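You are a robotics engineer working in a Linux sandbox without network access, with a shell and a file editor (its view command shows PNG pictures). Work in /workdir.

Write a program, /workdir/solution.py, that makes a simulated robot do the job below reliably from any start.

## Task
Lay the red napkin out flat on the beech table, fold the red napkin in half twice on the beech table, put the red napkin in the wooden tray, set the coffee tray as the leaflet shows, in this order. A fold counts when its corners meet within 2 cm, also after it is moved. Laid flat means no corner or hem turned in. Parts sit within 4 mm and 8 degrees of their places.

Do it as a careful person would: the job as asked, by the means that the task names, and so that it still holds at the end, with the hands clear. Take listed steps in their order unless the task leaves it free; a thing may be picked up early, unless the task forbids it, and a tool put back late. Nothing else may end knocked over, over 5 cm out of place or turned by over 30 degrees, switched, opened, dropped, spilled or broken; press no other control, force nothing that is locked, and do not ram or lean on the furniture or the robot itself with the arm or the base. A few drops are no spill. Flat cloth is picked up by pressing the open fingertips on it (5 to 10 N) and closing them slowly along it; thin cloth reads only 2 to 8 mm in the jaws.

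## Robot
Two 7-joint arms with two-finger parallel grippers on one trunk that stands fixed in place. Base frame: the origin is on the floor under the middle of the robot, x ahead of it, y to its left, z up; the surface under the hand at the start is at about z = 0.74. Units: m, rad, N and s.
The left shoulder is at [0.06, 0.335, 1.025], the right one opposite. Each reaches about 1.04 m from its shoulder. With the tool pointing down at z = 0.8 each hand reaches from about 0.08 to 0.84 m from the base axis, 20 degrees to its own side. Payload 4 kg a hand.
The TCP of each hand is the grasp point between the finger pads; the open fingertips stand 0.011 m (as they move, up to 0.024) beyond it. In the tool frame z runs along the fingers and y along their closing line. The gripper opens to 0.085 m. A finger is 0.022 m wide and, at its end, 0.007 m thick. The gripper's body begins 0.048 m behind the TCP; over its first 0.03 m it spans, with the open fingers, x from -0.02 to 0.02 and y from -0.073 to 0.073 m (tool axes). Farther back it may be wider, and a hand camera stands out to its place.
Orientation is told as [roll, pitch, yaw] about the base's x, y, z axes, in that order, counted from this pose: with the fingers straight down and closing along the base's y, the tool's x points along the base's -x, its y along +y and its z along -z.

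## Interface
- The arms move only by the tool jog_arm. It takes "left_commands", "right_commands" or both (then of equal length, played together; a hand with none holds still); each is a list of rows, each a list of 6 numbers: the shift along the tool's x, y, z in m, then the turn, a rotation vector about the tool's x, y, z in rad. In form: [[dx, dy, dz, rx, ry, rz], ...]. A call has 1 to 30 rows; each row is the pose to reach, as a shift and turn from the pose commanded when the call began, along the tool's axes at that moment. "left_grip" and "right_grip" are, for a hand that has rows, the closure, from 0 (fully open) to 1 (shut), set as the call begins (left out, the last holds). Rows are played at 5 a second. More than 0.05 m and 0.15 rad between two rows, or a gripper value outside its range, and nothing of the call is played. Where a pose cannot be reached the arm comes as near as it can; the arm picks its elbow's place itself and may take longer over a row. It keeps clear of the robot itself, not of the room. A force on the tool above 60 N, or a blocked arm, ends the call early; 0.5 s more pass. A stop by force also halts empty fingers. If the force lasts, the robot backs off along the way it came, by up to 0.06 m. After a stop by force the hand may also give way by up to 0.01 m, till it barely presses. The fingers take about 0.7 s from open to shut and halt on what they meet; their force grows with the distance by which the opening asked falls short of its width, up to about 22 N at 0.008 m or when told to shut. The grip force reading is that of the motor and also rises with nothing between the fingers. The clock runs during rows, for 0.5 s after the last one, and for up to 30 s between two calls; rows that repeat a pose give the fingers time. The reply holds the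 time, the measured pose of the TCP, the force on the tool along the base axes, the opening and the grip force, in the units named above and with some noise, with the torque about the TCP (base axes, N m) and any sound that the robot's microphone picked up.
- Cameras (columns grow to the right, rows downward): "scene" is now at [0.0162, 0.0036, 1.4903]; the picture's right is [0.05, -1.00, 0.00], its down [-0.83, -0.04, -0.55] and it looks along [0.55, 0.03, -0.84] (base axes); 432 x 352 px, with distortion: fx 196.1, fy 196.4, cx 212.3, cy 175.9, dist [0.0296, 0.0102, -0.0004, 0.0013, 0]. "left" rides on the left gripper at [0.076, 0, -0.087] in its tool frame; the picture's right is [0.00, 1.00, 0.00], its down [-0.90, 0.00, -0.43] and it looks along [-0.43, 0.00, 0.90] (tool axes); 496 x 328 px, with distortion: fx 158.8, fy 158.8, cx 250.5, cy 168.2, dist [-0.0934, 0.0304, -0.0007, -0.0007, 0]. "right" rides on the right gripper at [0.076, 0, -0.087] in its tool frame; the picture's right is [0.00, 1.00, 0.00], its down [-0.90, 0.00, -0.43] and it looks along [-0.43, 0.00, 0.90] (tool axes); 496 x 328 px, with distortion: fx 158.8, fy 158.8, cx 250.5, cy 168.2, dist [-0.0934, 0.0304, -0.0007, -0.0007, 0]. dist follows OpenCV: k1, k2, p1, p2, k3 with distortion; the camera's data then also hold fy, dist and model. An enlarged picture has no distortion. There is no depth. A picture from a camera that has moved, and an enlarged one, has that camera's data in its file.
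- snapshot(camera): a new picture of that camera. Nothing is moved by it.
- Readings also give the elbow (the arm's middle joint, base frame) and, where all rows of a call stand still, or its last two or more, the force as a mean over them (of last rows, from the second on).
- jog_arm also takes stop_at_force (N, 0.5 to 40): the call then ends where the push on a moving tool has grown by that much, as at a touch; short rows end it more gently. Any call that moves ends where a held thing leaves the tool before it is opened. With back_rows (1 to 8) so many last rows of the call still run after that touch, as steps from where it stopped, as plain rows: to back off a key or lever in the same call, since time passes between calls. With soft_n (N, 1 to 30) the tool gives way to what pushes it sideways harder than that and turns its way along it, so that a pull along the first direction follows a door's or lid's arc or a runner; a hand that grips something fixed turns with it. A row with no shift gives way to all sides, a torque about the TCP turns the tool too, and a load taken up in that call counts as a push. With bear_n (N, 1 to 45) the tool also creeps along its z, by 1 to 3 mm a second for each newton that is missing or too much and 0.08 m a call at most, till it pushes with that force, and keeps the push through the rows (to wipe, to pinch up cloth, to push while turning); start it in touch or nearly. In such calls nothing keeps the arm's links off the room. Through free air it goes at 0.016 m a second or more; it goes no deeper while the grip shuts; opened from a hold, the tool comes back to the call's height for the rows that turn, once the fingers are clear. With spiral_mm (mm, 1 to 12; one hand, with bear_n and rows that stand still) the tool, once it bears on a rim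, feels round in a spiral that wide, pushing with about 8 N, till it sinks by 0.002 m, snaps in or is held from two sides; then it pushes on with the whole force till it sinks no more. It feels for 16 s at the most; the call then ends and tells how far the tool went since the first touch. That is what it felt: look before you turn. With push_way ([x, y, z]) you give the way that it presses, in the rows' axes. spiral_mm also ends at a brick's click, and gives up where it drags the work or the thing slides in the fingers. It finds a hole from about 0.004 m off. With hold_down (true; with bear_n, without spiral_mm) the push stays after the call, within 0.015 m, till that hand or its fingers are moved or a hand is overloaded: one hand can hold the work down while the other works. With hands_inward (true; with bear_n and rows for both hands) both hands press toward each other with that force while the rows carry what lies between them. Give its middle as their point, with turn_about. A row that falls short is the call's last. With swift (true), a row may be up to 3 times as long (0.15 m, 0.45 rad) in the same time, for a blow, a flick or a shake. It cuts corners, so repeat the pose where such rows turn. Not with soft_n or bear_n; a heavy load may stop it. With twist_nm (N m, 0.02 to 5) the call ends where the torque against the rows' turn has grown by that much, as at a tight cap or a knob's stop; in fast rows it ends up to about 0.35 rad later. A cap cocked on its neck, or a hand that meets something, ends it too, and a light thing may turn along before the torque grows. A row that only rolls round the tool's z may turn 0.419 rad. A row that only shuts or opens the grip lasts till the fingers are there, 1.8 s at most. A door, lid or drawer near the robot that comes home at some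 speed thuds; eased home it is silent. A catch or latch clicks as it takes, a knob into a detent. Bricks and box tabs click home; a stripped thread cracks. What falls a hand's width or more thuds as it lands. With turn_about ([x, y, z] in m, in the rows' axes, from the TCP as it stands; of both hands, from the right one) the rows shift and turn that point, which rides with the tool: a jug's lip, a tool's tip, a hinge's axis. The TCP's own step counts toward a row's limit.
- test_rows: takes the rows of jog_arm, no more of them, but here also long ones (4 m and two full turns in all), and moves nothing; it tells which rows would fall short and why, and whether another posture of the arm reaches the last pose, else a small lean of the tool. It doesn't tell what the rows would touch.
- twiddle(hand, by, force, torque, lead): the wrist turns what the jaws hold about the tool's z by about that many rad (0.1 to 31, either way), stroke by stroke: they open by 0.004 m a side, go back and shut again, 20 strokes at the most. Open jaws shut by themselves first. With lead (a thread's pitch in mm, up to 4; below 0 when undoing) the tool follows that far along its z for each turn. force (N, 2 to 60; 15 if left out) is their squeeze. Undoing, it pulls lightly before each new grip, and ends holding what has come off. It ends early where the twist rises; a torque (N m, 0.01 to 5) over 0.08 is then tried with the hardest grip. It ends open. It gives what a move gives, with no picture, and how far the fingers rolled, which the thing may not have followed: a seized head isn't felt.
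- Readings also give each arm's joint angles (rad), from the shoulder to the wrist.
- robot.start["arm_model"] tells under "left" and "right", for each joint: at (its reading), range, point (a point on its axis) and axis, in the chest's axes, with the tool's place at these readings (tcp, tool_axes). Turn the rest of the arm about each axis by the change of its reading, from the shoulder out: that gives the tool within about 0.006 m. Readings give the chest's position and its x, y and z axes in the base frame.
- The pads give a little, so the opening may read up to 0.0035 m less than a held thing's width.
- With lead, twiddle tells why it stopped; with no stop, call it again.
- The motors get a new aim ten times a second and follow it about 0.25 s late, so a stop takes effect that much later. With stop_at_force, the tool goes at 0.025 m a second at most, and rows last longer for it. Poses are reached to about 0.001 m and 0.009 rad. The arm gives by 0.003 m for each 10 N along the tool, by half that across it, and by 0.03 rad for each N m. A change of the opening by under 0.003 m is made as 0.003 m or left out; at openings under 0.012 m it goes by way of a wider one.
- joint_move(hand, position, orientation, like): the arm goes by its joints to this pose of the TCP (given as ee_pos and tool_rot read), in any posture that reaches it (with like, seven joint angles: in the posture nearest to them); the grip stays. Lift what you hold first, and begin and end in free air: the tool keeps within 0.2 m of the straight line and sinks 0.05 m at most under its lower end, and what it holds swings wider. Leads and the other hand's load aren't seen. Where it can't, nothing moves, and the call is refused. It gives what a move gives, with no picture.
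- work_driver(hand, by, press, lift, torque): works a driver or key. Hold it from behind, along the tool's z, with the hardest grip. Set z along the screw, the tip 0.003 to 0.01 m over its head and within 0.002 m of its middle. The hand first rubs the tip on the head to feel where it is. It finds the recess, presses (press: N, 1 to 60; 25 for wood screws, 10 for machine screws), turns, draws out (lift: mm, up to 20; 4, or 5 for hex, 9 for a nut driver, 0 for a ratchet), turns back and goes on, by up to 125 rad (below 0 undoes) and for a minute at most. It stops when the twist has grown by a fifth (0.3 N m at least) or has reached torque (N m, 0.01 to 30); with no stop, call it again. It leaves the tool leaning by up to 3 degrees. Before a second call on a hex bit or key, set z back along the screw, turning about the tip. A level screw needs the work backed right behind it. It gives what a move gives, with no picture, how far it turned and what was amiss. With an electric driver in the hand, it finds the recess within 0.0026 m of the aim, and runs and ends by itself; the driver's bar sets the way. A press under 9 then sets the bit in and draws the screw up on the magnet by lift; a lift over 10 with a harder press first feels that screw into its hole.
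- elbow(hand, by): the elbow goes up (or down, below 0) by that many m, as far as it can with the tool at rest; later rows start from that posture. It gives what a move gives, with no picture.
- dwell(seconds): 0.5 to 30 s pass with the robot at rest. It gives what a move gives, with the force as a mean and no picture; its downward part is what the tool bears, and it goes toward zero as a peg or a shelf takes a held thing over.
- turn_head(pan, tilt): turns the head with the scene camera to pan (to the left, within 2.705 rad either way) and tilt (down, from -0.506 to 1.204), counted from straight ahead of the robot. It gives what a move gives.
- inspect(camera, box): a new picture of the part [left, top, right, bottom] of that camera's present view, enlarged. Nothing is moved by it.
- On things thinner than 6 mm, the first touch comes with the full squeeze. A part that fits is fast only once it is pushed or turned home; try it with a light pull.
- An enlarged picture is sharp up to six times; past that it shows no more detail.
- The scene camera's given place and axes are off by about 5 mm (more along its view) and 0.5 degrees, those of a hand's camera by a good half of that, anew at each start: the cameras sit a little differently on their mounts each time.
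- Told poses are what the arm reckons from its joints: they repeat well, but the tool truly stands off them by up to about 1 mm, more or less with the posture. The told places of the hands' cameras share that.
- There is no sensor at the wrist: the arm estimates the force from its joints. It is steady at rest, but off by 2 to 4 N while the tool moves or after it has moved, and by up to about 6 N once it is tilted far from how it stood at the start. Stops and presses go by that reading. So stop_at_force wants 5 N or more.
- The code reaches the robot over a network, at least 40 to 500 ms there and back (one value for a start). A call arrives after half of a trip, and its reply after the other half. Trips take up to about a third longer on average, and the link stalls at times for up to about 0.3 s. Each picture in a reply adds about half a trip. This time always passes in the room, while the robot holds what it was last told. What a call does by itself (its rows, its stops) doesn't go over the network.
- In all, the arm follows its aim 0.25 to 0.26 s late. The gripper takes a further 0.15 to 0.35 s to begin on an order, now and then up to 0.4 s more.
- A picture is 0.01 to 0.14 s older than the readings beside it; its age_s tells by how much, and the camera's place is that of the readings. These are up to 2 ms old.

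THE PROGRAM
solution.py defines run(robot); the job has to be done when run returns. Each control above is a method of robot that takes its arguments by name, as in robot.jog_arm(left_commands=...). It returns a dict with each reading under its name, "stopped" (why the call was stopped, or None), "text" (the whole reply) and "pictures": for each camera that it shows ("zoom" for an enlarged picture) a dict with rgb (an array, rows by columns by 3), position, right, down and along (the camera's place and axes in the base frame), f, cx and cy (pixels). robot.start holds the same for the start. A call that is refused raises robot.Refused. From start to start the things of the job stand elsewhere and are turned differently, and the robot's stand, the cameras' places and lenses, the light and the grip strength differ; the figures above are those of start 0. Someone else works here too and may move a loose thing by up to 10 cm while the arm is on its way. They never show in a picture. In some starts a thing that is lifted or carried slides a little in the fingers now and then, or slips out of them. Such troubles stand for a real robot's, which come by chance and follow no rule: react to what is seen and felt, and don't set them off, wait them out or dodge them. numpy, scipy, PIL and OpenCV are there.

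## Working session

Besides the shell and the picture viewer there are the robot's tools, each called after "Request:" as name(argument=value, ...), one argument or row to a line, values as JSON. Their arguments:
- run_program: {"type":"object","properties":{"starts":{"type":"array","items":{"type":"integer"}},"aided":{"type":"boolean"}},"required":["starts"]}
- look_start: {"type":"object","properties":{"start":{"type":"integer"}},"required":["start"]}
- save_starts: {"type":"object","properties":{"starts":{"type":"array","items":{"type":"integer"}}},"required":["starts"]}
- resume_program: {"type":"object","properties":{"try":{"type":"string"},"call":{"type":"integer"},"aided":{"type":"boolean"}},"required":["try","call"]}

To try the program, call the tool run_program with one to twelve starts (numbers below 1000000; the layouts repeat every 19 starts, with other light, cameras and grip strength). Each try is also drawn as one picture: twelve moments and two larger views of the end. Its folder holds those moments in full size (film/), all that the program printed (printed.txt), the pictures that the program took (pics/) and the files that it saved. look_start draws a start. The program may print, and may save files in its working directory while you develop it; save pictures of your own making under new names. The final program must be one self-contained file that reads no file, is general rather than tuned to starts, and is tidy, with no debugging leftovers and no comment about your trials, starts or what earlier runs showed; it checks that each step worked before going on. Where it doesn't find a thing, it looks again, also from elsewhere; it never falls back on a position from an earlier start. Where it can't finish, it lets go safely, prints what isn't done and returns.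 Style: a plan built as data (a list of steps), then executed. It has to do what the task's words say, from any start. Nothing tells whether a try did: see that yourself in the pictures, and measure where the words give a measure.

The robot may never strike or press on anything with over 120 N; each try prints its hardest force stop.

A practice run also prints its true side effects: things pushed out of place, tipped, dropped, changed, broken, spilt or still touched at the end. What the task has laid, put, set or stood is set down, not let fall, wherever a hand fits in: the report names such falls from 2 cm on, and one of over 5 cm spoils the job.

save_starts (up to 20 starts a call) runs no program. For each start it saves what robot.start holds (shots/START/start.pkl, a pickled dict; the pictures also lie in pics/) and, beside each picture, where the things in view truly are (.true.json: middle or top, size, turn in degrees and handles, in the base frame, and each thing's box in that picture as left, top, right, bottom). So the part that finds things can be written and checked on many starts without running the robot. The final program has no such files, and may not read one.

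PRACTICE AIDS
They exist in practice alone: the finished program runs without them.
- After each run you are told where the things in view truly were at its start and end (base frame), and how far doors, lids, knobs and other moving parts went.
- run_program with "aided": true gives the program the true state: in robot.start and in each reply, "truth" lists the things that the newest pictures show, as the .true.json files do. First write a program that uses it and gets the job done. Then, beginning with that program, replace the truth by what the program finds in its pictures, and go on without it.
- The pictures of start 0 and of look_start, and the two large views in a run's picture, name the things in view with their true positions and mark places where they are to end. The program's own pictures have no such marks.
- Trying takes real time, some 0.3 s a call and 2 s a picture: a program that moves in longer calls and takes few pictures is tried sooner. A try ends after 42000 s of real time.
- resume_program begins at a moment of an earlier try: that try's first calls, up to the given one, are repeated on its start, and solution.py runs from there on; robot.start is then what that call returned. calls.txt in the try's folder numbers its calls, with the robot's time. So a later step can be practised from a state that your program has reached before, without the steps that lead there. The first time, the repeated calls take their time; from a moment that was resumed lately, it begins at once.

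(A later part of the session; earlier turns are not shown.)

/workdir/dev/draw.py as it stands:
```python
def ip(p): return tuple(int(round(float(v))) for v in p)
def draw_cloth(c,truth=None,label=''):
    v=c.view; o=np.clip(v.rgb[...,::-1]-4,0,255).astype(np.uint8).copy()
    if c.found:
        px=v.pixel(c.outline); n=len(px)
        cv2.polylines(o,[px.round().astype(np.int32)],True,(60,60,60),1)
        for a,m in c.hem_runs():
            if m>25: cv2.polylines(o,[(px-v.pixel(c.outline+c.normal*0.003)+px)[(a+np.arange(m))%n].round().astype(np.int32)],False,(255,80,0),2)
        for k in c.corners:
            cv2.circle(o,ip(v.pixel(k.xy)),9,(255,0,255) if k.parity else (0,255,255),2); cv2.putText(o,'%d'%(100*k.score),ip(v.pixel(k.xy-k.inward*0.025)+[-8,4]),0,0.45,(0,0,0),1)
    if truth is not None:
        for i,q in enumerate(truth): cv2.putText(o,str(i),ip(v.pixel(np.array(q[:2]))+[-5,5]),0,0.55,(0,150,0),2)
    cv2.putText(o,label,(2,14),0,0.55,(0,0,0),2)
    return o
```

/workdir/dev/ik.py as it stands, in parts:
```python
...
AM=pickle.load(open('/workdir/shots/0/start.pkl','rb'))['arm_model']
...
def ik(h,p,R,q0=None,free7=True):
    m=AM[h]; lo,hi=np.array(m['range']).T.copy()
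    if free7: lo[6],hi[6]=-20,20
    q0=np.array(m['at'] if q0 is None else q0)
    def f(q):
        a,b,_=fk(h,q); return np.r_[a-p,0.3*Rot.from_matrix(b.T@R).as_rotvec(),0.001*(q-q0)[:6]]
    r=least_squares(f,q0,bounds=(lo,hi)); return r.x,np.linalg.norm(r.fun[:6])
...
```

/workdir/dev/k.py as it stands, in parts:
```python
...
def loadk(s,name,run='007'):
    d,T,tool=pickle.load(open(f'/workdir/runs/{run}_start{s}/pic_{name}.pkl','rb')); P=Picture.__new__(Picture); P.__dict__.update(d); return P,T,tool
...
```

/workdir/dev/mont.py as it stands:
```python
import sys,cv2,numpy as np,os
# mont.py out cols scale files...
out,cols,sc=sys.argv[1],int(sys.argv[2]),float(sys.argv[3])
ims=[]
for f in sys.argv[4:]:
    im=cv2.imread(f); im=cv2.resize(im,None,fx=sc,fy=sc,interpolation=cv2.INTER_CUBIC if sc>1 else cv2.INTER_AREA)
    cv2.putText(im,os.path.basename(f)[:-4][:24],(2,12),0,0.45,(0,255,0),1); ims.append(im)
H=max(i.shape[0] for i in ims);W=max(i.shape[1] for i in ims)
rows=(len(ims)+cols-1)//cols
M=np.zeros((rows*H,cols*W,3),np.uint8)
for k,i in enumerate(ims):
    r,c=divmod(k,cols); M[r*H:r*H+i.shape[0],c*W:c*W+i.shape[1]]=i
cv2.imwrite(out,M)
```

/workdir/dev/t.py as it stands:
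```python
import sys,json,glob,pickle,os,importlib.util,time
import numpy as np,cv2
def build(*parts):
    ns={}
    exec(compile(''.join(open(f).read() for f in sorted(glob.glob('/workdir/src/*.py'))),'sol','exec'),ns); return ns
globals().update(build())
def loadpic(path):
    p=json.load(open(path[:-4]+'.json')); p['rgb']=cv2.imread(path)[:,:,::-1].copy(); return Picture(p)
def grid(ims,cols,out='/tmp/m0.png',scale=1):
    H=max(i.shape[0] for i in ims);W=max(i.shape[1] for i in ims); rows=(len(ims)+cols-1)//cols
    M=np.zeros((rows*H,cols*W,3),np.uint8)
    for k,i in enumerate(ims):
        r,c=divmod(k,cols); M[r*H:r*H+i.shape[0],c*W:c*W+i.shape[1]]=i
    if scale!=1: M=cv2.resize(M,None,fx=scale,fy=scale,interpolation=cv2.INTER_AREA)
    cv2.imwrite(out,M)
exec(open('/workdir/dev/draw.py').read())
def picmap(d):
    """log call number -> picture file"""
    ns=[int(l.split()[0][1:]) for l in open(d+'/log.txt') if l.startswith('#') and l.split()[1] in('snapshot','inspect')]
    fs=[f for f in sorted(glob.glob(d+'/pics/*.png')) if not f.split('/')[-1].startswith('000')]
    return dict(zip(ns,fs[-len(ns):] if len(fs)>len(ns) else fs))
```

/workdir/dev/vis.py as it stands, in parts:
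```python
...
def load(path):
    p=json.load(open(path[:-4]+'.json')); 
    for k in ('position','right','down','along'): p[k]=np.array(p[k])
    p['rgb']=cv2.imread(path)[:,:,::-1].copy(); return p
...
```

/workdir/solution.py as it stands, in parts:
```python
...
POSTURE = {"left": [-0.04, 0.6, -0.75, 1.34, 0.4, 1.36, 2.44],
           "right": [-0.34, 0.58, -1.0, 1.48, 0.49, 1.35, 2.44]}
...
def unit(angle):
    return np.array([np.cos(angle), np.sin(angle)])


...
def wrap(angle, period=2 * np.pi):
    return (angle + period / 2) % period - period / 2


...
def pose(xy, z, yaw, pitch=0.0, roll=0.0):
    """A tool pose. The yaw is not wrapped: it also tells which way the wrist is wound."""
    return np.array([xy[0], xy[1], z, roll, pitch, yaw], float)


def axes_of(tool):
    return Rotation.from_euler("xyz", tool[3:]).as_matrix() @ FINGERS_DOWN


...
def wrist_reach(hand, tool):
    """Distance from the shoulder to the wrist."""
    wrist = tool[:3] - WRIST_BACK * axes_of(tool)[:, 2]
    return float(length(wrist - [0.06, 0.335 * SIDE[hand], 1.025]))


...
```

View /workdir/start0/pics/000_scene.png

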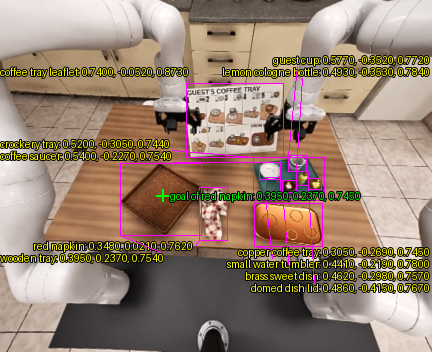

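```bash
cd /workdir; cat > /tmp/a.py <<'EOF'
exec(open('/workdir/dev/k2.py').read())
ims=[]
for n in ('K0z','T0z','side','side_dish','side_lid','side_saucer'):
    P,T,tool=loadk(0,n); ims.append(bgr(P)); print(n,P.rgb.shape,np.round(tool,2))
grid(ims,3)
EOF
python3 /tmp/a.py; ls pics | head -30; python3 - <<'EOF'
import json
for s in range(19):
    T={t['name']:t for t in json.load(open(f'/workdir/shots/{s}/pics/000_scene.true.json'))['things']}
    print(s,*[(n.split()[-1][:4],T[n]['centre'][:2],T[n]['yaw']) if n in T else None for n in ('copper coffee tray','crockery tray','guest cup','coffee tray leaflet')])
EOF
```

```text
K0z (324, 496, 3) [ 0.49 -0.31  0.98 -0.    0.   -3.14]
T0z (324, 496, 3) [ 0.37 -0.26  0.92  0.    0.    0.  ]
side (328, 496, 3) [ 0.51 -0.12  0.83 -0.   -0.7  -1.57]
side_dish (324, 496, 3) [ 0.51 -0.12  0.83 -0.   -0.7  -1.57]
side_lid (324, 496, 3) [ 0.51 -0.12  0.83 -0.   -0.7  -1.57]
side_saucer (324, 496, 3) [ 0.51 -0.12  0.83 -0.   -0.7  -1.57]
0 ('tray', [0.305, -0.269], -94.0) ('tray', [0.52, -0.305], -78.0) ('cup', [0.577, -0.352], -78.0) ('leaf', [0.74, -0.052], -82.0)
1 ('tray', [0.305, -0.273], -94.0) ('tray', [0.52, -0.305], -78.0) ('cup', [0.577, -0.352], -78.0) ('leaf', [0.754, -0.041], -79.0)
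2 ('tray', [0.302, -0.441], -90.0) ('tray', [0.52, -0.405], -78.0) ('cup', [0.577, -0.452], -78.0) ('leaf', [0.657, -0.023], -86.0)
3 ('tray', [0.359, -0.357], -88.0) ('tray', [0.57, -0.355], -78.0) ('cup', [0.666, -0.424], -9.0) ('leaf', [0.766, 0.015], -86.0)
4 ('tray', [0.308, -0.382], -89.0) ('tray', [0.52, -0.405], -78.0) ('cup', [0.586, -0.476], 94.0) ('leaf', [0.74, -0.042], -83.0)
5 ('tray', [0.32, -0.45], -90.0) ('tray', [0.52, -0.455], -78.0) ('cup', [0.605, -0.595], 23.0) ('leaf', [0.735, -0.209], -82.0)
6 ('tray', [0.306, -0.285], -86.0) ('tray', [0.52, -0.355], -78.0) ('cup', [0.577, -0.402], -78.0) ('leaf', [0.713, 0.02], -90.0)
7 ('tray', [0.302, -0.292], -92.0) ('tray', [0.52, -0.305], -78.0) ('cup', [0.606, -0.333], -14.0) ('leaf', [0.722, 0.027], -94.0)
8 ('tray', [0.292, -0.434], -90.0) ('tray', [0.52, -0.405], -78.0) ('cup', [0.622, -0.474], 37.0) ('leaf', [0.743, -0.138], -102.0)
9 ('tray', [0.307, -0.33], -87.0) ('tray', [0.52, -0.305], -78.0) ('cup', [0.701, -0.339], -13.0) ('leaf', [0.738, 0.02], -94.0)
10 ('tray', [0.301, -0.406], -90.0) ('tray', [0.52, -0.405], -78.0) ('cup', [0.592, -0.465], 113.0) None
11 ('tray', [0.302, -0.274], -89.0) ('tray', [0.52, -0.305], -78.0) ('cup', [0.609, -0.355], 36.0) ('leaf', [0.675, 0.103], -94.0)
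12 ('tray', [0.312, -0.288], -91.0) ('tray', [0.52, -0.305], -78.0) ('cup', [0.596, -0.402], -74.0) ('leaf', [0.757, 0.012], -89.0)
13 ('tray', [0.359, -0.357], -89.0) ('tray', [0.57, -0.355], -78.0) ('cup', [0.627, -0.402], -78.0) ('leaf', [0.802, -0.088], -88.0)
14 ('tray', [0.303, -0.367], -84.0) ('tray', [0.526, -0.402], -75.0) ('cup', [0.618, -0.442], -17.0) ('leaf', [0.737, -0.135], -81.0)
15 ('tray', [0.31, -0.3], -90.0) ('tray', [0.52, -0.305], -78.0) ('cup', [0.577, -0.352], -78.0) ('leaf', [0.722, 0.065], -94.0)
16 ('tray', [0.342, -0.355], -91.0) ('tray', [0.57, -0.355], -78.0) ('cup', [0.627, -0.402], -78.0) ('leaf', [0.808, -0.052], -100.0)
17 ('tray', [0.356, -0.328], -91.0) ('tray', [0.57, -0.355], -78.0) ('cup', [0.662, -0.409], -20.0) ('leaf', [0.792, -0.078], -93.0)
18 ('tray', [0.35, -0.285], -92.0) ('tray', [0.57, -0.305], -78.0) ('cup', [0.627, -0.352], -78.0) ('leaf', [0.775, 0.031], -89.0)
```

View /tmp/m0.png

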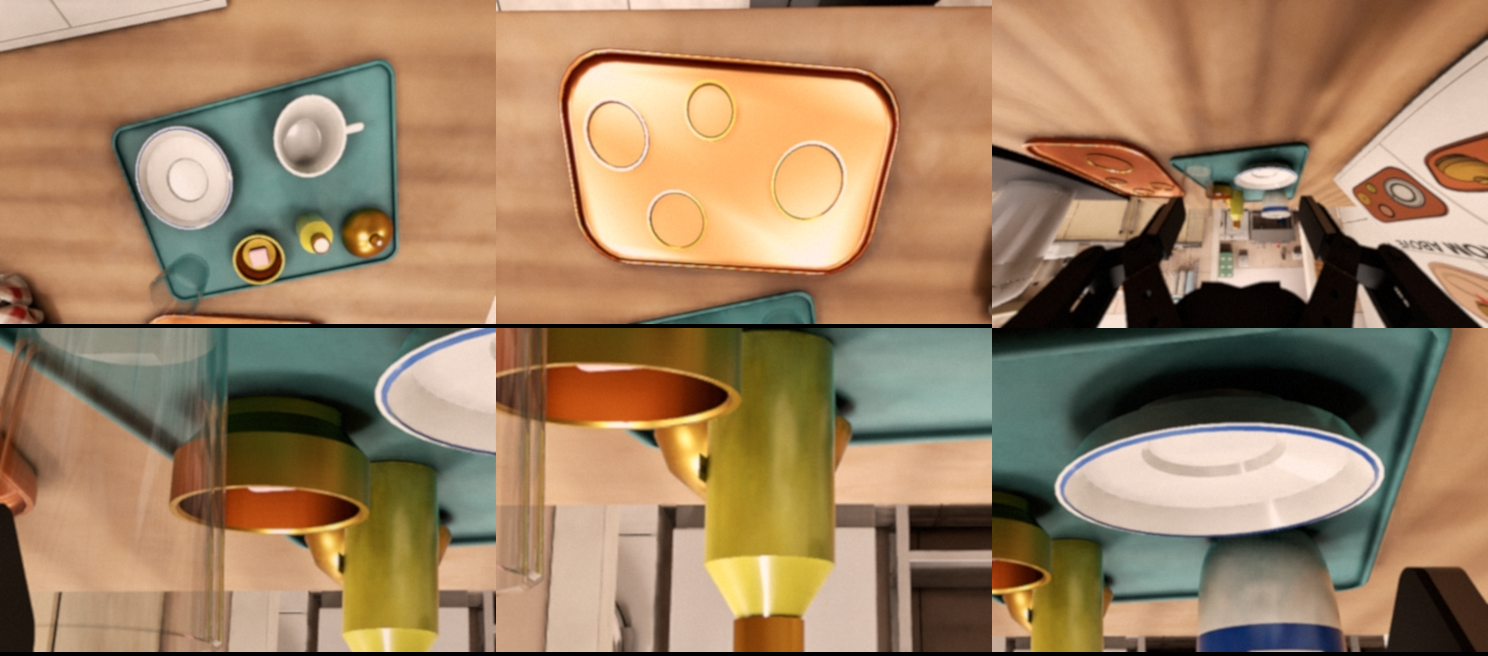

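```bash
cd /workdir; ls runs/00[0-3]* | head -40; ls /tmp/*.png | head -50; ls runs/001_start0/pics 2>/dev/null
```

```text
runs/002_start0:
calls.txt
film
film.png
pics
printed.txt
solution.py

runs/003_start0:
calls.txt
film
film.png
pics
printed.txt
solution.py

runs/003_start11:
calls.txt
film
film.png
pics
printed.txt
solution.py

runs/003_start2:
calls.txt
film
film.png
pics
printed.txt
solution.py

runs/003_start6:
calls.txt
film
film.png
pics
printed.txt
solution.py
/tmp/m0.png
/tmp/m1.png
```

```bash
cd /workdir; ls runs/002_start0/pics runs/003_start0/pics pics 2>/dev/null; ls runs
```

```text
pics:

runs/002_start0/pics:
000_left.json
000_left.png
000_right.json
000_right.png
000_scene.json
000_scene.png
002_zoom.json
002_zoom.png
003_zoom.json
003_zoom.png
004_zoom.json
004_zoom.png
005_zoom.json
005_zoom.png
006_zoom.json
006_zoom.png
007_zoom.json
007_zoom.png
008_zoom.json
008_zoom.png
009_zoom.json
009_zoom.png
012_zoom.json
012_zoom.png
013_zoom.json
013_zoom.png
015_zoom.json
015_zoom.png

runs/003_start0/pics:
000_left.json
000_left.png
000_right.json
000_right.png
000_scene.json
000_scene.png
002_zoom.json
002_zoom.png
006_left.json
006_left.png
008_left.json
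008_left.png
011_scene.json
011_scene.png
012_right.json
012_right.png
013_left.json
013_left.png
014_zoom.json
014_zoom.png
016_zoom.json
016_zoom.png
002_start0
003_start0
003_start11
003_start2
003_start6
004_start0
004_start10
004_start12
004_start14
004_start2
004_start3
004_start4
004_start5
004_start7
004_start9
005_start0
005_start1
005_start10
005_start11
005_start13
005_start16
005_start17
005_start2
005_start3
005_start5
005_start8
005_start9
006_start11
007_start0
007_start1
007_start10
007_start11
007_start15
007_start16
007_start18
007_start2
007_start3
007_start5
007_start8
007_start9
008_start11
009_start11
010_start11
011_start11
012_start11
013_start11
014_start11
```

```bash
cd /workdir; python3 dev/mont.py /tmp/m0.png 3 1.0 runs/002_start0/pics/00[2-9]_zoom.png runs/003_start0/pics/002_zoom.png
```

```text
(no output)
```

View /tmp/m0.png

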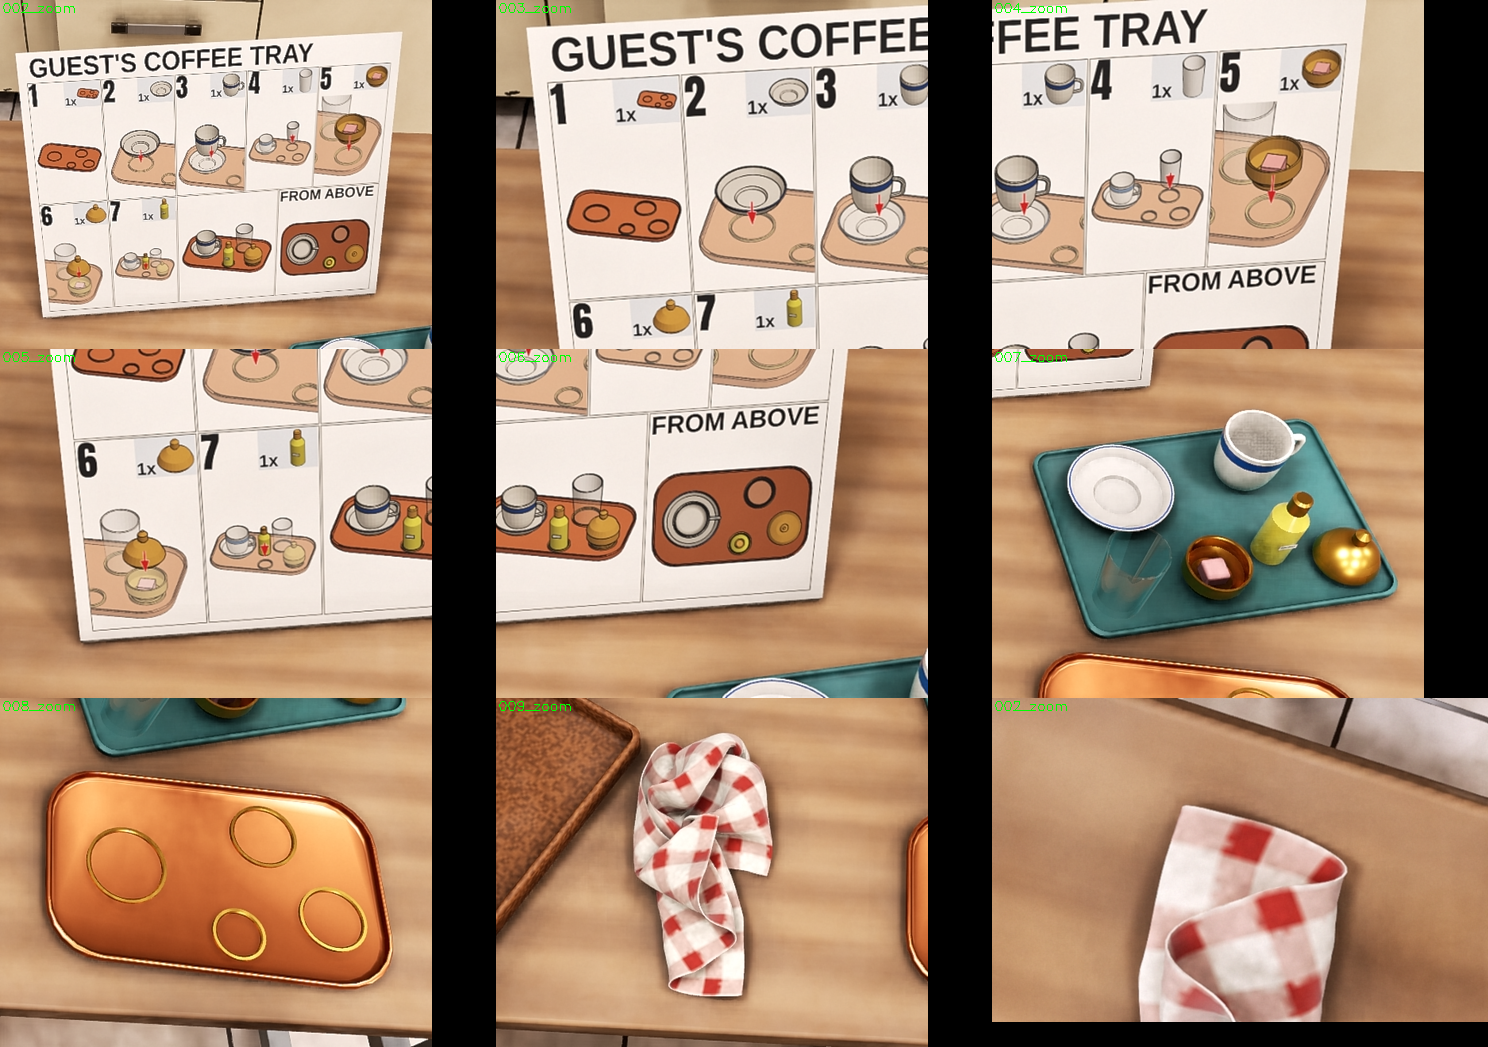

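```bash
cd /workdir; grep -h -A1 " test " runs/007_start*/log.txt | cut -c1-420 | head -30; grep -l test_rows dev/*.py; grep -n -B3 -A8 test_rows dev/e6.py dev/e5.py | head -70; cat dev/ik.py; cat runs/007_start0/printed.txt | head -20
```

```text
import numpy as np,pickle
from scipy.spatial.transform import Rotation as Rot
from scipy.optimize import least_squares
AM=pickle.load(open('/workdir/shots/0/start.pkl','rb'))['arm_model']
def fk(h,q):
    m=AM[h]; R=np.eye(3); t=np.zeros(3); pts=[]
    for i in range(7):
        p=np.array(m['point'][i]); pts.append(R@p+t+[0,0,1.0248])
        Ri=Rot.from_rotvec(np.array(m['axis'][i])*(q[i]-m['at'][i])).as_matrix()
        t=t+R@(p-Ri@p); R=R@Ri
    return R@m['tcp']+t+[0,0,1.0248], R@np.array(m['tool_axes']).T, pts
def ik(h,p,R,q0=None,free7=True):
    m=AM[h]; lo,hi=np.array(m['range']).T.copy()
    if free7: lo[6],hi[6]=-20,20
    q0=np.array(m['at'] if q0 is None else q0)
    def f(q):
        a,b,_=fk(h,q); return np.r_[a-p,0.3*Rot.from_matrix(b.T@R).as_rotvec(),0.001*(q-q0)[:6]]
    r=least_squares(f,q0,bounds=(lo,hi)); return r.x,np.linalg.norm(r.fun[:6])
if __name__=='__main__':
    R=np.diag([-1.,1,-1])
    for z in (0.765,0.95,1.05,1.10):
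        print('z',z)
        for x in (0.16,0.22,0.35,0.55,0.65):
            print('  x',x,[ (lambda q,e:f'{y}: j6 {q[5]:.2f} j7 {q[6]:.2f}'+(' X' if e>0.002 else ''))(*ik('left',np.array([x,y,z]),R)) for y in (-0.25,-0.1,0.05,0.22,0.45)])
```

```bash
cd /workdir; grep -rl "test_rows" runs/*/solution.py | head; grep -rh "out of reach\|short" runs/*/log.txt runs/*/printed.txt | cut -c1-400 | sort | uniq -c | sort -rn | head -8; cat > /tmp/a.py <<'EOF'
exec(open('/workdir/dev/t.py').read()); __name__='x'; exec(open('/workdir/dev/ik.py').read())
print(AM['right']['range'])
for c in ((0.30,-0.205),(0.30,-0.39),(0.36,-0.29),(0.54,-0.23),(0.54,-0.38),(0.62,-0.30),(0.45,-0.15),(0.5,-0.5)):
    print(c)
    for az in (0,30,60,75,90,105,120,150,180,-30,-60,-90,-120):
        a=np.radians(az); t=pose(np.array(c)+0.055*unit(a),0.775,a-np.pi/2,0,-0.68)
        q,e=ik('right',t[:3],axes_of(t),POSTURE['right']); w=t[:3]-0.31*axes_of(t)[:,2]
        b=np.arctan2(-w[1]-0.335,w[0]-0.06)
        print('   ',az,'X' if e>0.002 else ' ',np.round(q,1),'reach %.2f'%wrist_reach('right',t),'j7 pred %.1f'%(2.9+1.1*b+wrap(t[5]+2.3)-2.3))
EOF
python3 /tmp/a.py
```

```text
      3      ['left hand out of reach, approached as far as the arm can: row 14 (row 14: joint 6 at its end (1 is at the shoulder); short by 0.009 m and 0.0 rad)']
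      2      ['left hand out of reach, approached as far as the arm can: row 5 (row 5: joint 1 at its end (1 is at the shoulder); short by 0.058 m and 0.017 rad)']
      1      ['right hand out of reach, approached as far as the arm can: row 6 (row 6: joint 4 at its end (1 is at the shoulder); short by 0.073 m and 0.157 rad)']
      1      ['right hand out of reach, approached as far as the arm can: row 5 (row 5: the arm would meet the other arm; short by 0.011 m and 0.07 rad)']
      1      ['right hand out of reach, approached as far as the arm can: row 5 (row 5: joint 4 at its end (1 is at the shoulder); short by 0.014 m and 0.035 rad)']
      1      ['right hand out of reach, approached as far as the arm can: row 4 (row 4: the arm would meet the other arm; short by 0.034 m and 0.175 rad)']
      1      ['right hand out of reach, approached as far as the arm can: row 2 (row 2: the arm would meet the other arm; short by 0.086 m and 0.262 rad)']
      1      ['right hand out of reach, approached as far as the arm can: row 1 (row 1: the arm would meet the other arm; short by 0.042 m and 0.087 rad)']
[[-3.05433, 3.05433], [-2.19911, 2.19911], [-3.05433, 3.05433], [0.03491, 2.53073], [-3.05433, 3.05433], [-2.04204, 2.04204], [-3.05433, 3.05433]]
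(0.3, -0.205)
    0   [-0.2  1.1 -0.8  1.6  0.4  1.3  0.8] reach 0.51 j7 pred 1.0
    30   [ 0.1  1.1 -0.8  1.6  0.6  1.5  1. ] reach 0.52 j7 pred 1.3
    60   [ 0.3  1.1 -0.8  1.6  0.7  1.5  1.2] reach 0.50 j7 pred 1.5
    75   [ 0.4  1.1 -0.8  1.7  0.8  1.5  1.3] reach 0.48 j7 pred 1.7
    90   [ 0.5  1.1 -0.8  1.8  0.9  1.5  1.3] reach 0.45 j7 pred 1.8
    105   [ 0.6  1.1 -0.9  2.   1.   1.4  1.3] reach 0.41 j7 pred 1.9
    120   [ 0.6  1.1 -0.9  2.1  1.1  1.4  1.3] reach 0.37 j7 pred 2.0
    150   [ 0.8  1.1 -1.   2.5  1.4  1.5  1.1] reach 0.26 j7 pred -4.0
    180 X [ 0.8  1.5 -1.4  2.5  1.4  2.   1.2] reach 0.13 j7 pred -3.6
    -30   [-0.5  1.1 -0.9  1.8  0.3  1.1  0.6] reach 0.46 j7 pred 0.8
    -60   [-0.8  1.1 -0.9  2.1  0.3  0.7  0.3] reach 0.38 j7 pred 0.5
    -90   [-1.1  1.  -0.9  2.4  0.5  0.3 -0.1] reach 0.27 j7 pred 0.3
    -120 X [-1.5  1.7 -1.5  2.5  1.5  0.9  4.8] reach 0.14 j7 pred -0.1
(0.3, -0.39)
    0   [-0.5  1.  -0.7  1.7  0.5  1.4  1.2] reach 0.49 j7 pred 1.5
    30   [-0.3  1.  -0.7  1.8  0.7  1.4  1.3] reach 0.46 j7 pred 1.7
    60   [-0.1  1.  -0.8  2.   0.9  1.3  1.3] reach 0.40 j7 pred 1.9
    75   [-0.   1.  -0.8  2.2  1.   1.3  1.3] reach 0.36 j7 pred 2.0
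    90   [ 0.1  1.  -0.9  2.3  1.2  1.3  1.2] reach 0.31 j7 pred 2.1
    105   [ 0.2  1.1 -0.9  2.5  1.3  1.4  1.1] reach 0.26 j7 pred 2.3
    120 X [ 0.1  1.6 -1.4  2.5  1.2  2.   0.9] reach 0.20 j7 pred 2.4
    150 X [ 0.4  1.6 -1.3  2.5  1.3  2.   1.1] reach 0.07 j7 pred -3.7
    180 X [-2.5  1.9 -1.5  2.5  1.5  1.1  4.9] reach 0.06 j7 pred 0.1
    -30   [-0.8  1.  -0.7  1.7  0.4  1.3  1. ] reach 0.49 j7 pred 1.2
    -60   [-1.1  1.  -0.7  1.8  0.2  1.1  0.8] reach 0.45 j7 pred 1.0
    -90   [-1.4  1.  -0.7  2.   0.1  0.8  0.7] reach 0.39 j7 pred 0.8
    -120   [-1.7  1.  -0.8  2.3  0.2  0.4  6.7] reach 0.29 j7 pred 0.5
(0.36, -0.29)
    0   [-0.3  1.1 -0.7  1.4  0.5  1.5  1. ] reach 0.55 j7 pred 1.2
    30   [-0.1  1.1 -0.7  1.5  0.6  1.5  1.2] reach 0.54 j7 pred 1.5
    60   [ 0.1  1.1 -0.7  1.7  0.8  1.5  1.4] reach 0.50 j7 pred 1.8
    75   [ 0.2  1.  -0.8  1.8  0.9  1.4  1.4] reach 0.46 j7 pred 1.9
    90   [ 0.2  1.  -0.8  1.9  1.   1.4  1.4] reach 0.42 j7 pred 2.0
    105   [ 0.3  1.  -0.8  2.1  1.2  1.4  1.4] reach 0.37 j7 pred 2.2
    120   [ 0.4  1.  -0.9  2.3  1.3  1.4  1.3] reach 0.31 j7 pred 2.3
    150 X [ 0.3  1.5 -1.4  2.5  1.5  2.   1.3] reach 0.19 j7 pred -3.6
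    180 X [ 0.   1.4 -1.5  2.5  1.6  1.9  2.1] reach 0.07 j7 pred -2.6
    -30   [-0.6  1.1 -0.8  1.6  0.3  1.3  0.8] reach 0.52 j7 pred 1.0
    -60   [-0.9  1.1 -0.8  1.8  0.2  1.   0.6] reach 0.46 j7 pred 0.7
    -90   [-1.2  1.  -0.9  2.1  0.2  0.6  0.3] reach 0.36 j7 pred 0.4
    -120   [-1.4  1.  -0.8  2.5  0.5  0.   6. ] reach 0.25 j7 pred 0.1
(0.54, -0.23)
    0 X [ 0.1  1.5 -0.1  0.3  0.   2.   1.4] reach 0.74 j7 pred 1.2
    30 X [0.3 1.5 0.1 0.3 0.  2.  1.8] reach 0.73 j7 pred 1.5
    60   [ 0.3  1.3 -0.6  0.8  0.8  1.8  1.9] reach 0.69 j7 pred 1.8
    75   [ 0.3  1.2 -0.6  1.   0.9  1.7  1.9] reach 0.65 j7 pred 2.0
    90   [ 0.3  1.2 -0.6  1.3  1.   1.6  2. ] reach 0.60 j7 pred 2.2
    105   [ 0.3  1.1 -0.7  1.5  1.1  1.4  2. ] reach 0.54 j7 pred 2.4
    120   [ 0.3  1.  -0.7  1.7  1.3  1.4  2. ] reach 0.48 j7 pred 2.6
    150   [ 0.1  1.  -0.8  2.2  1.8  1.3  2. ] reach 0.35 j7 pred -3.1
    180   [-0.3  1.1 -1.   2.5  2.3  1.4  2.3] reach 0.25 j7 pred -2.3
    -30   [-0.2  1.4 -0.8  0.6  0.4  1.8  0.8] reach 0.70 j7 pred 0.8
    -60   [-0.6  1.3 -0.9  1.1  0.3  1.3  0.4] reach 0.62 j7 pred 0.5
    -90   [-0.8  1.2 -0.9  1.6  0.3  0.8  0. ] reach 0.50 j7 pred 0.1
    -120   [-0.9  1.1 -0.9  2.1  0.5  0.1  5.7] reach 0.37 j7 pred -0.4
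(0.54, -0.38)
    0 X [-0.1  1.4  0.   0.3  0.   2.   1.7] reach 0.73 j7 pred 1.4
    30   [-0.   1.4 -0.6  0.6  0.7  1.9  1.8] reach 0.70 j7 pred 1.7
    60   [ 0.   1.2 -0.6  1.1  0.9  1.6  1.9] reach 0.63 j7 pred 2.1
    75   [ 0.   1.1 -0.6  1.3  1.   1.5  2. ] reach 0.58 j7 pred 2.3
    90   [ 0.   1.1 -0.6  1.6  1.1  1.4  2. ] reach 0.52 j7 pred 2.5
    105   [ 0.   1.  -0.7  1.8  1.3  1.3  2. ] reach 0.46 j7 pred 2.7
    120   [-0.1  1.  -0.7  2.   1.6  1.3  1.9] reach 0.39 j7 pred 2.9
    150   [-0.4  1.  -0.9  2.4  2.1  1.3  2. ] reach 0.28 j7 pred -2.7
    180   [-1.   1.3 -1.2  2.5  2.4  1.2  2.9] reach 0.23 j7 pred -1.6
    -30   [-0.4  1.5 -0.8  0.4  0.5  2.   1.1] reach 0.72 j7 pred 1.1
    -60   [-0.7  1.3 -0.8  0.9  0.3  1.6  0.7] reach 0.66 j7 pred 0.7
    -90   [-1.   1.2 -0.8  1.4  0.2  1.1  0.3] reach 0.56 j7 pred 0.4
    -120   [-1.2  1.1 -0.9  1.9  0.3  0.5  6.1] reach 0.44 j7 pred -0.1
(0.62, -0.3)
    0 X [ 0.   1.5 -0.1  0.1  0.   2.   1.5] reach 0.81 j7 pred 1.3
    30 X [0.2 1.5 0.2 0.1 0.  2.  2. ] reach 0.79 j7 pred 1.6
    60   [ 0.3  1.5 -0.5  0.3  0.9  2.   2.2] reach 0.73 j7 pred 2.0
    75   [ 0.3  1.3 -0.5  0.8  0.9  1.7  2.2] reach 0.68 j7 pred 2.2
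    90   [ 0.2  1.2 -0.5  1.1  1.1  1.5  2.2] reach 0.63 j7 pred 2.4
    105   [ 0.2  1.1 -0.6  1.4  1.2  1.4  2.2] reach 0.57 j7 pred 2.6
    120   [ 0.1  1.  -0.6  1.7  1.4  1.3  2.2] reach 0.50 j7 pred 2.8
    150   [-0.1  1.  -0.8  2.1  1.9  1.2  2.2] reach 0.38 j7 pred -2.8
    180   [-0.6  1.2 -1.1  2.3  2.3  1.1  2.7] reach 0.31 j7 pred -1.9
    -30 X [-0.1  1.5 -0.4  0.1  0.1  2.   1.1] reach 0.78 j7 pred 0.9
    -60   [-0.4  1.5 -0.9  0.5  0.3  1.7  0.6] reach 0.71 j7 pred 0.6
    -90   [-0.8  1.3 -0.9  1.2  0.2  1.1  0.2] reach 0.60 j7 pred 0.2
    -120   [-1.   1.2 -1.   1.7  0.4  0.4  5.9] reach 0.47 j7 pred -0.3
(0.45, -0.15)
    0   [ 0.   1.3 -0.8  0.9  0.5  1.8  1. ] reach 0.67 j7 pred 1.0
    30   [ 0.3  1.3 -0.7  0.8  0.6  1.9  1.3] reach 0.68 j7 pred 1.3
    60   [ 0.4  1.3 -0.7  1.   0.8  1.8  1.6] reach 0.65 j7 pred 1.6
    75   [ 0.5  1.2 -0.7  1.1  0.8  1.7  1.7] reach 0.62 j7 pred 1.8
    90   [ 0.5  1.2 -0.7  1.3  0.9  1.6  1.7] reach 0.58 j7 pred 2.0
    105   [ 0.5  1.1 -0.7  1.5  1.1  1.5  1.8] reach 0.54 j7 pred 2.2
    120   [ 0.5  1.1 -0.8  1.7  1.2  1.4  1.8] reach 0.48 j7 pred 2.3
    150   [ 0.5  1.  -0.9  2.2  1.6  1.4  1.8] reach 0.36 j7 pred -3.5
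    180 X [ 0.1  1.5 -1.4  2.5  2.   2.   2.1] reach 0.23 j7 pred -2.8
    -30   [-0.3  1.3 -0.9  1.2  0.3  1.4  0.6] reach 0.61 j7 pred 0.7
    -60   [-0.6  1.2 -0.9  1.6  0.3  1.   0.3] reach 0.52 j7 pred 0.3
    -90   [-0.8  1.1 -1.   2.   0.4  0.4 -0.2] reach 0.40 j7 pred -0.1
    -120   [-0.6  0.9 -0.7  2.4  0.3 -0.3  5.7] reach 0.27 j7 pred -0.6
(0.5, -0.5)
    0   [-0.4  1.4 -0.6  0.5  0.7  2.   1.6] reach 0.71 j7 pred 1.6
    30   [-0.3  1.3 -0.5  0.9  0.8  1.7  1.9] reach 0.66 j7 pred 1.9
    60   [-0.2  1.1 -0.5  1.4  1.   1.5  1.9] reach 0.57 j7 pred 2.3
    75   [-0.2  1.  -0.6  1.6  1.1  1.3  2. ] reach 0.51 j7 pred 2.5
    90   [-0.2  1.  -0.6  1.8  1.3  1.3  1.9] reach 0.45 j7 pred 2.7
    105   [-0.3  0.9 -0.7  2.1  1.5  1.2  1.9] reach 0.38 j7 pred 2.9
    120   [-0.4  1.  -0.8  2.3  1.8  1.2  1.9] reach 0.32 j7 pred 3.2
    150 X [-1.   1.5 -1.4  2.5  2.3  1.8  2.7] reach 0.23 j7 pred -2.1
    180   [-1.5  1.5 -1.4  2.5  2.3  1.   3.5] reach 0.25 j7 pred -1.0
    -30   [-0.5  1.5 -0.7  0.4  0.5  2.   1.3] reach 0.72 j7 pred 1.3
    -60   [-0.8  1.4 -0.8  0.7  0.3  1.8  0.9] reach 0.68 j7 pred 0.9
    -90   [-1.1  1.2 -0.8  1.2  0.2  1.3  0.5] reach 0.60 j7 pred 0.6
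    -120   [-1.4  1.1 -0.8  1.7  0.1  0.8  6.5] reach 0.49 j7 pred 0.2
```

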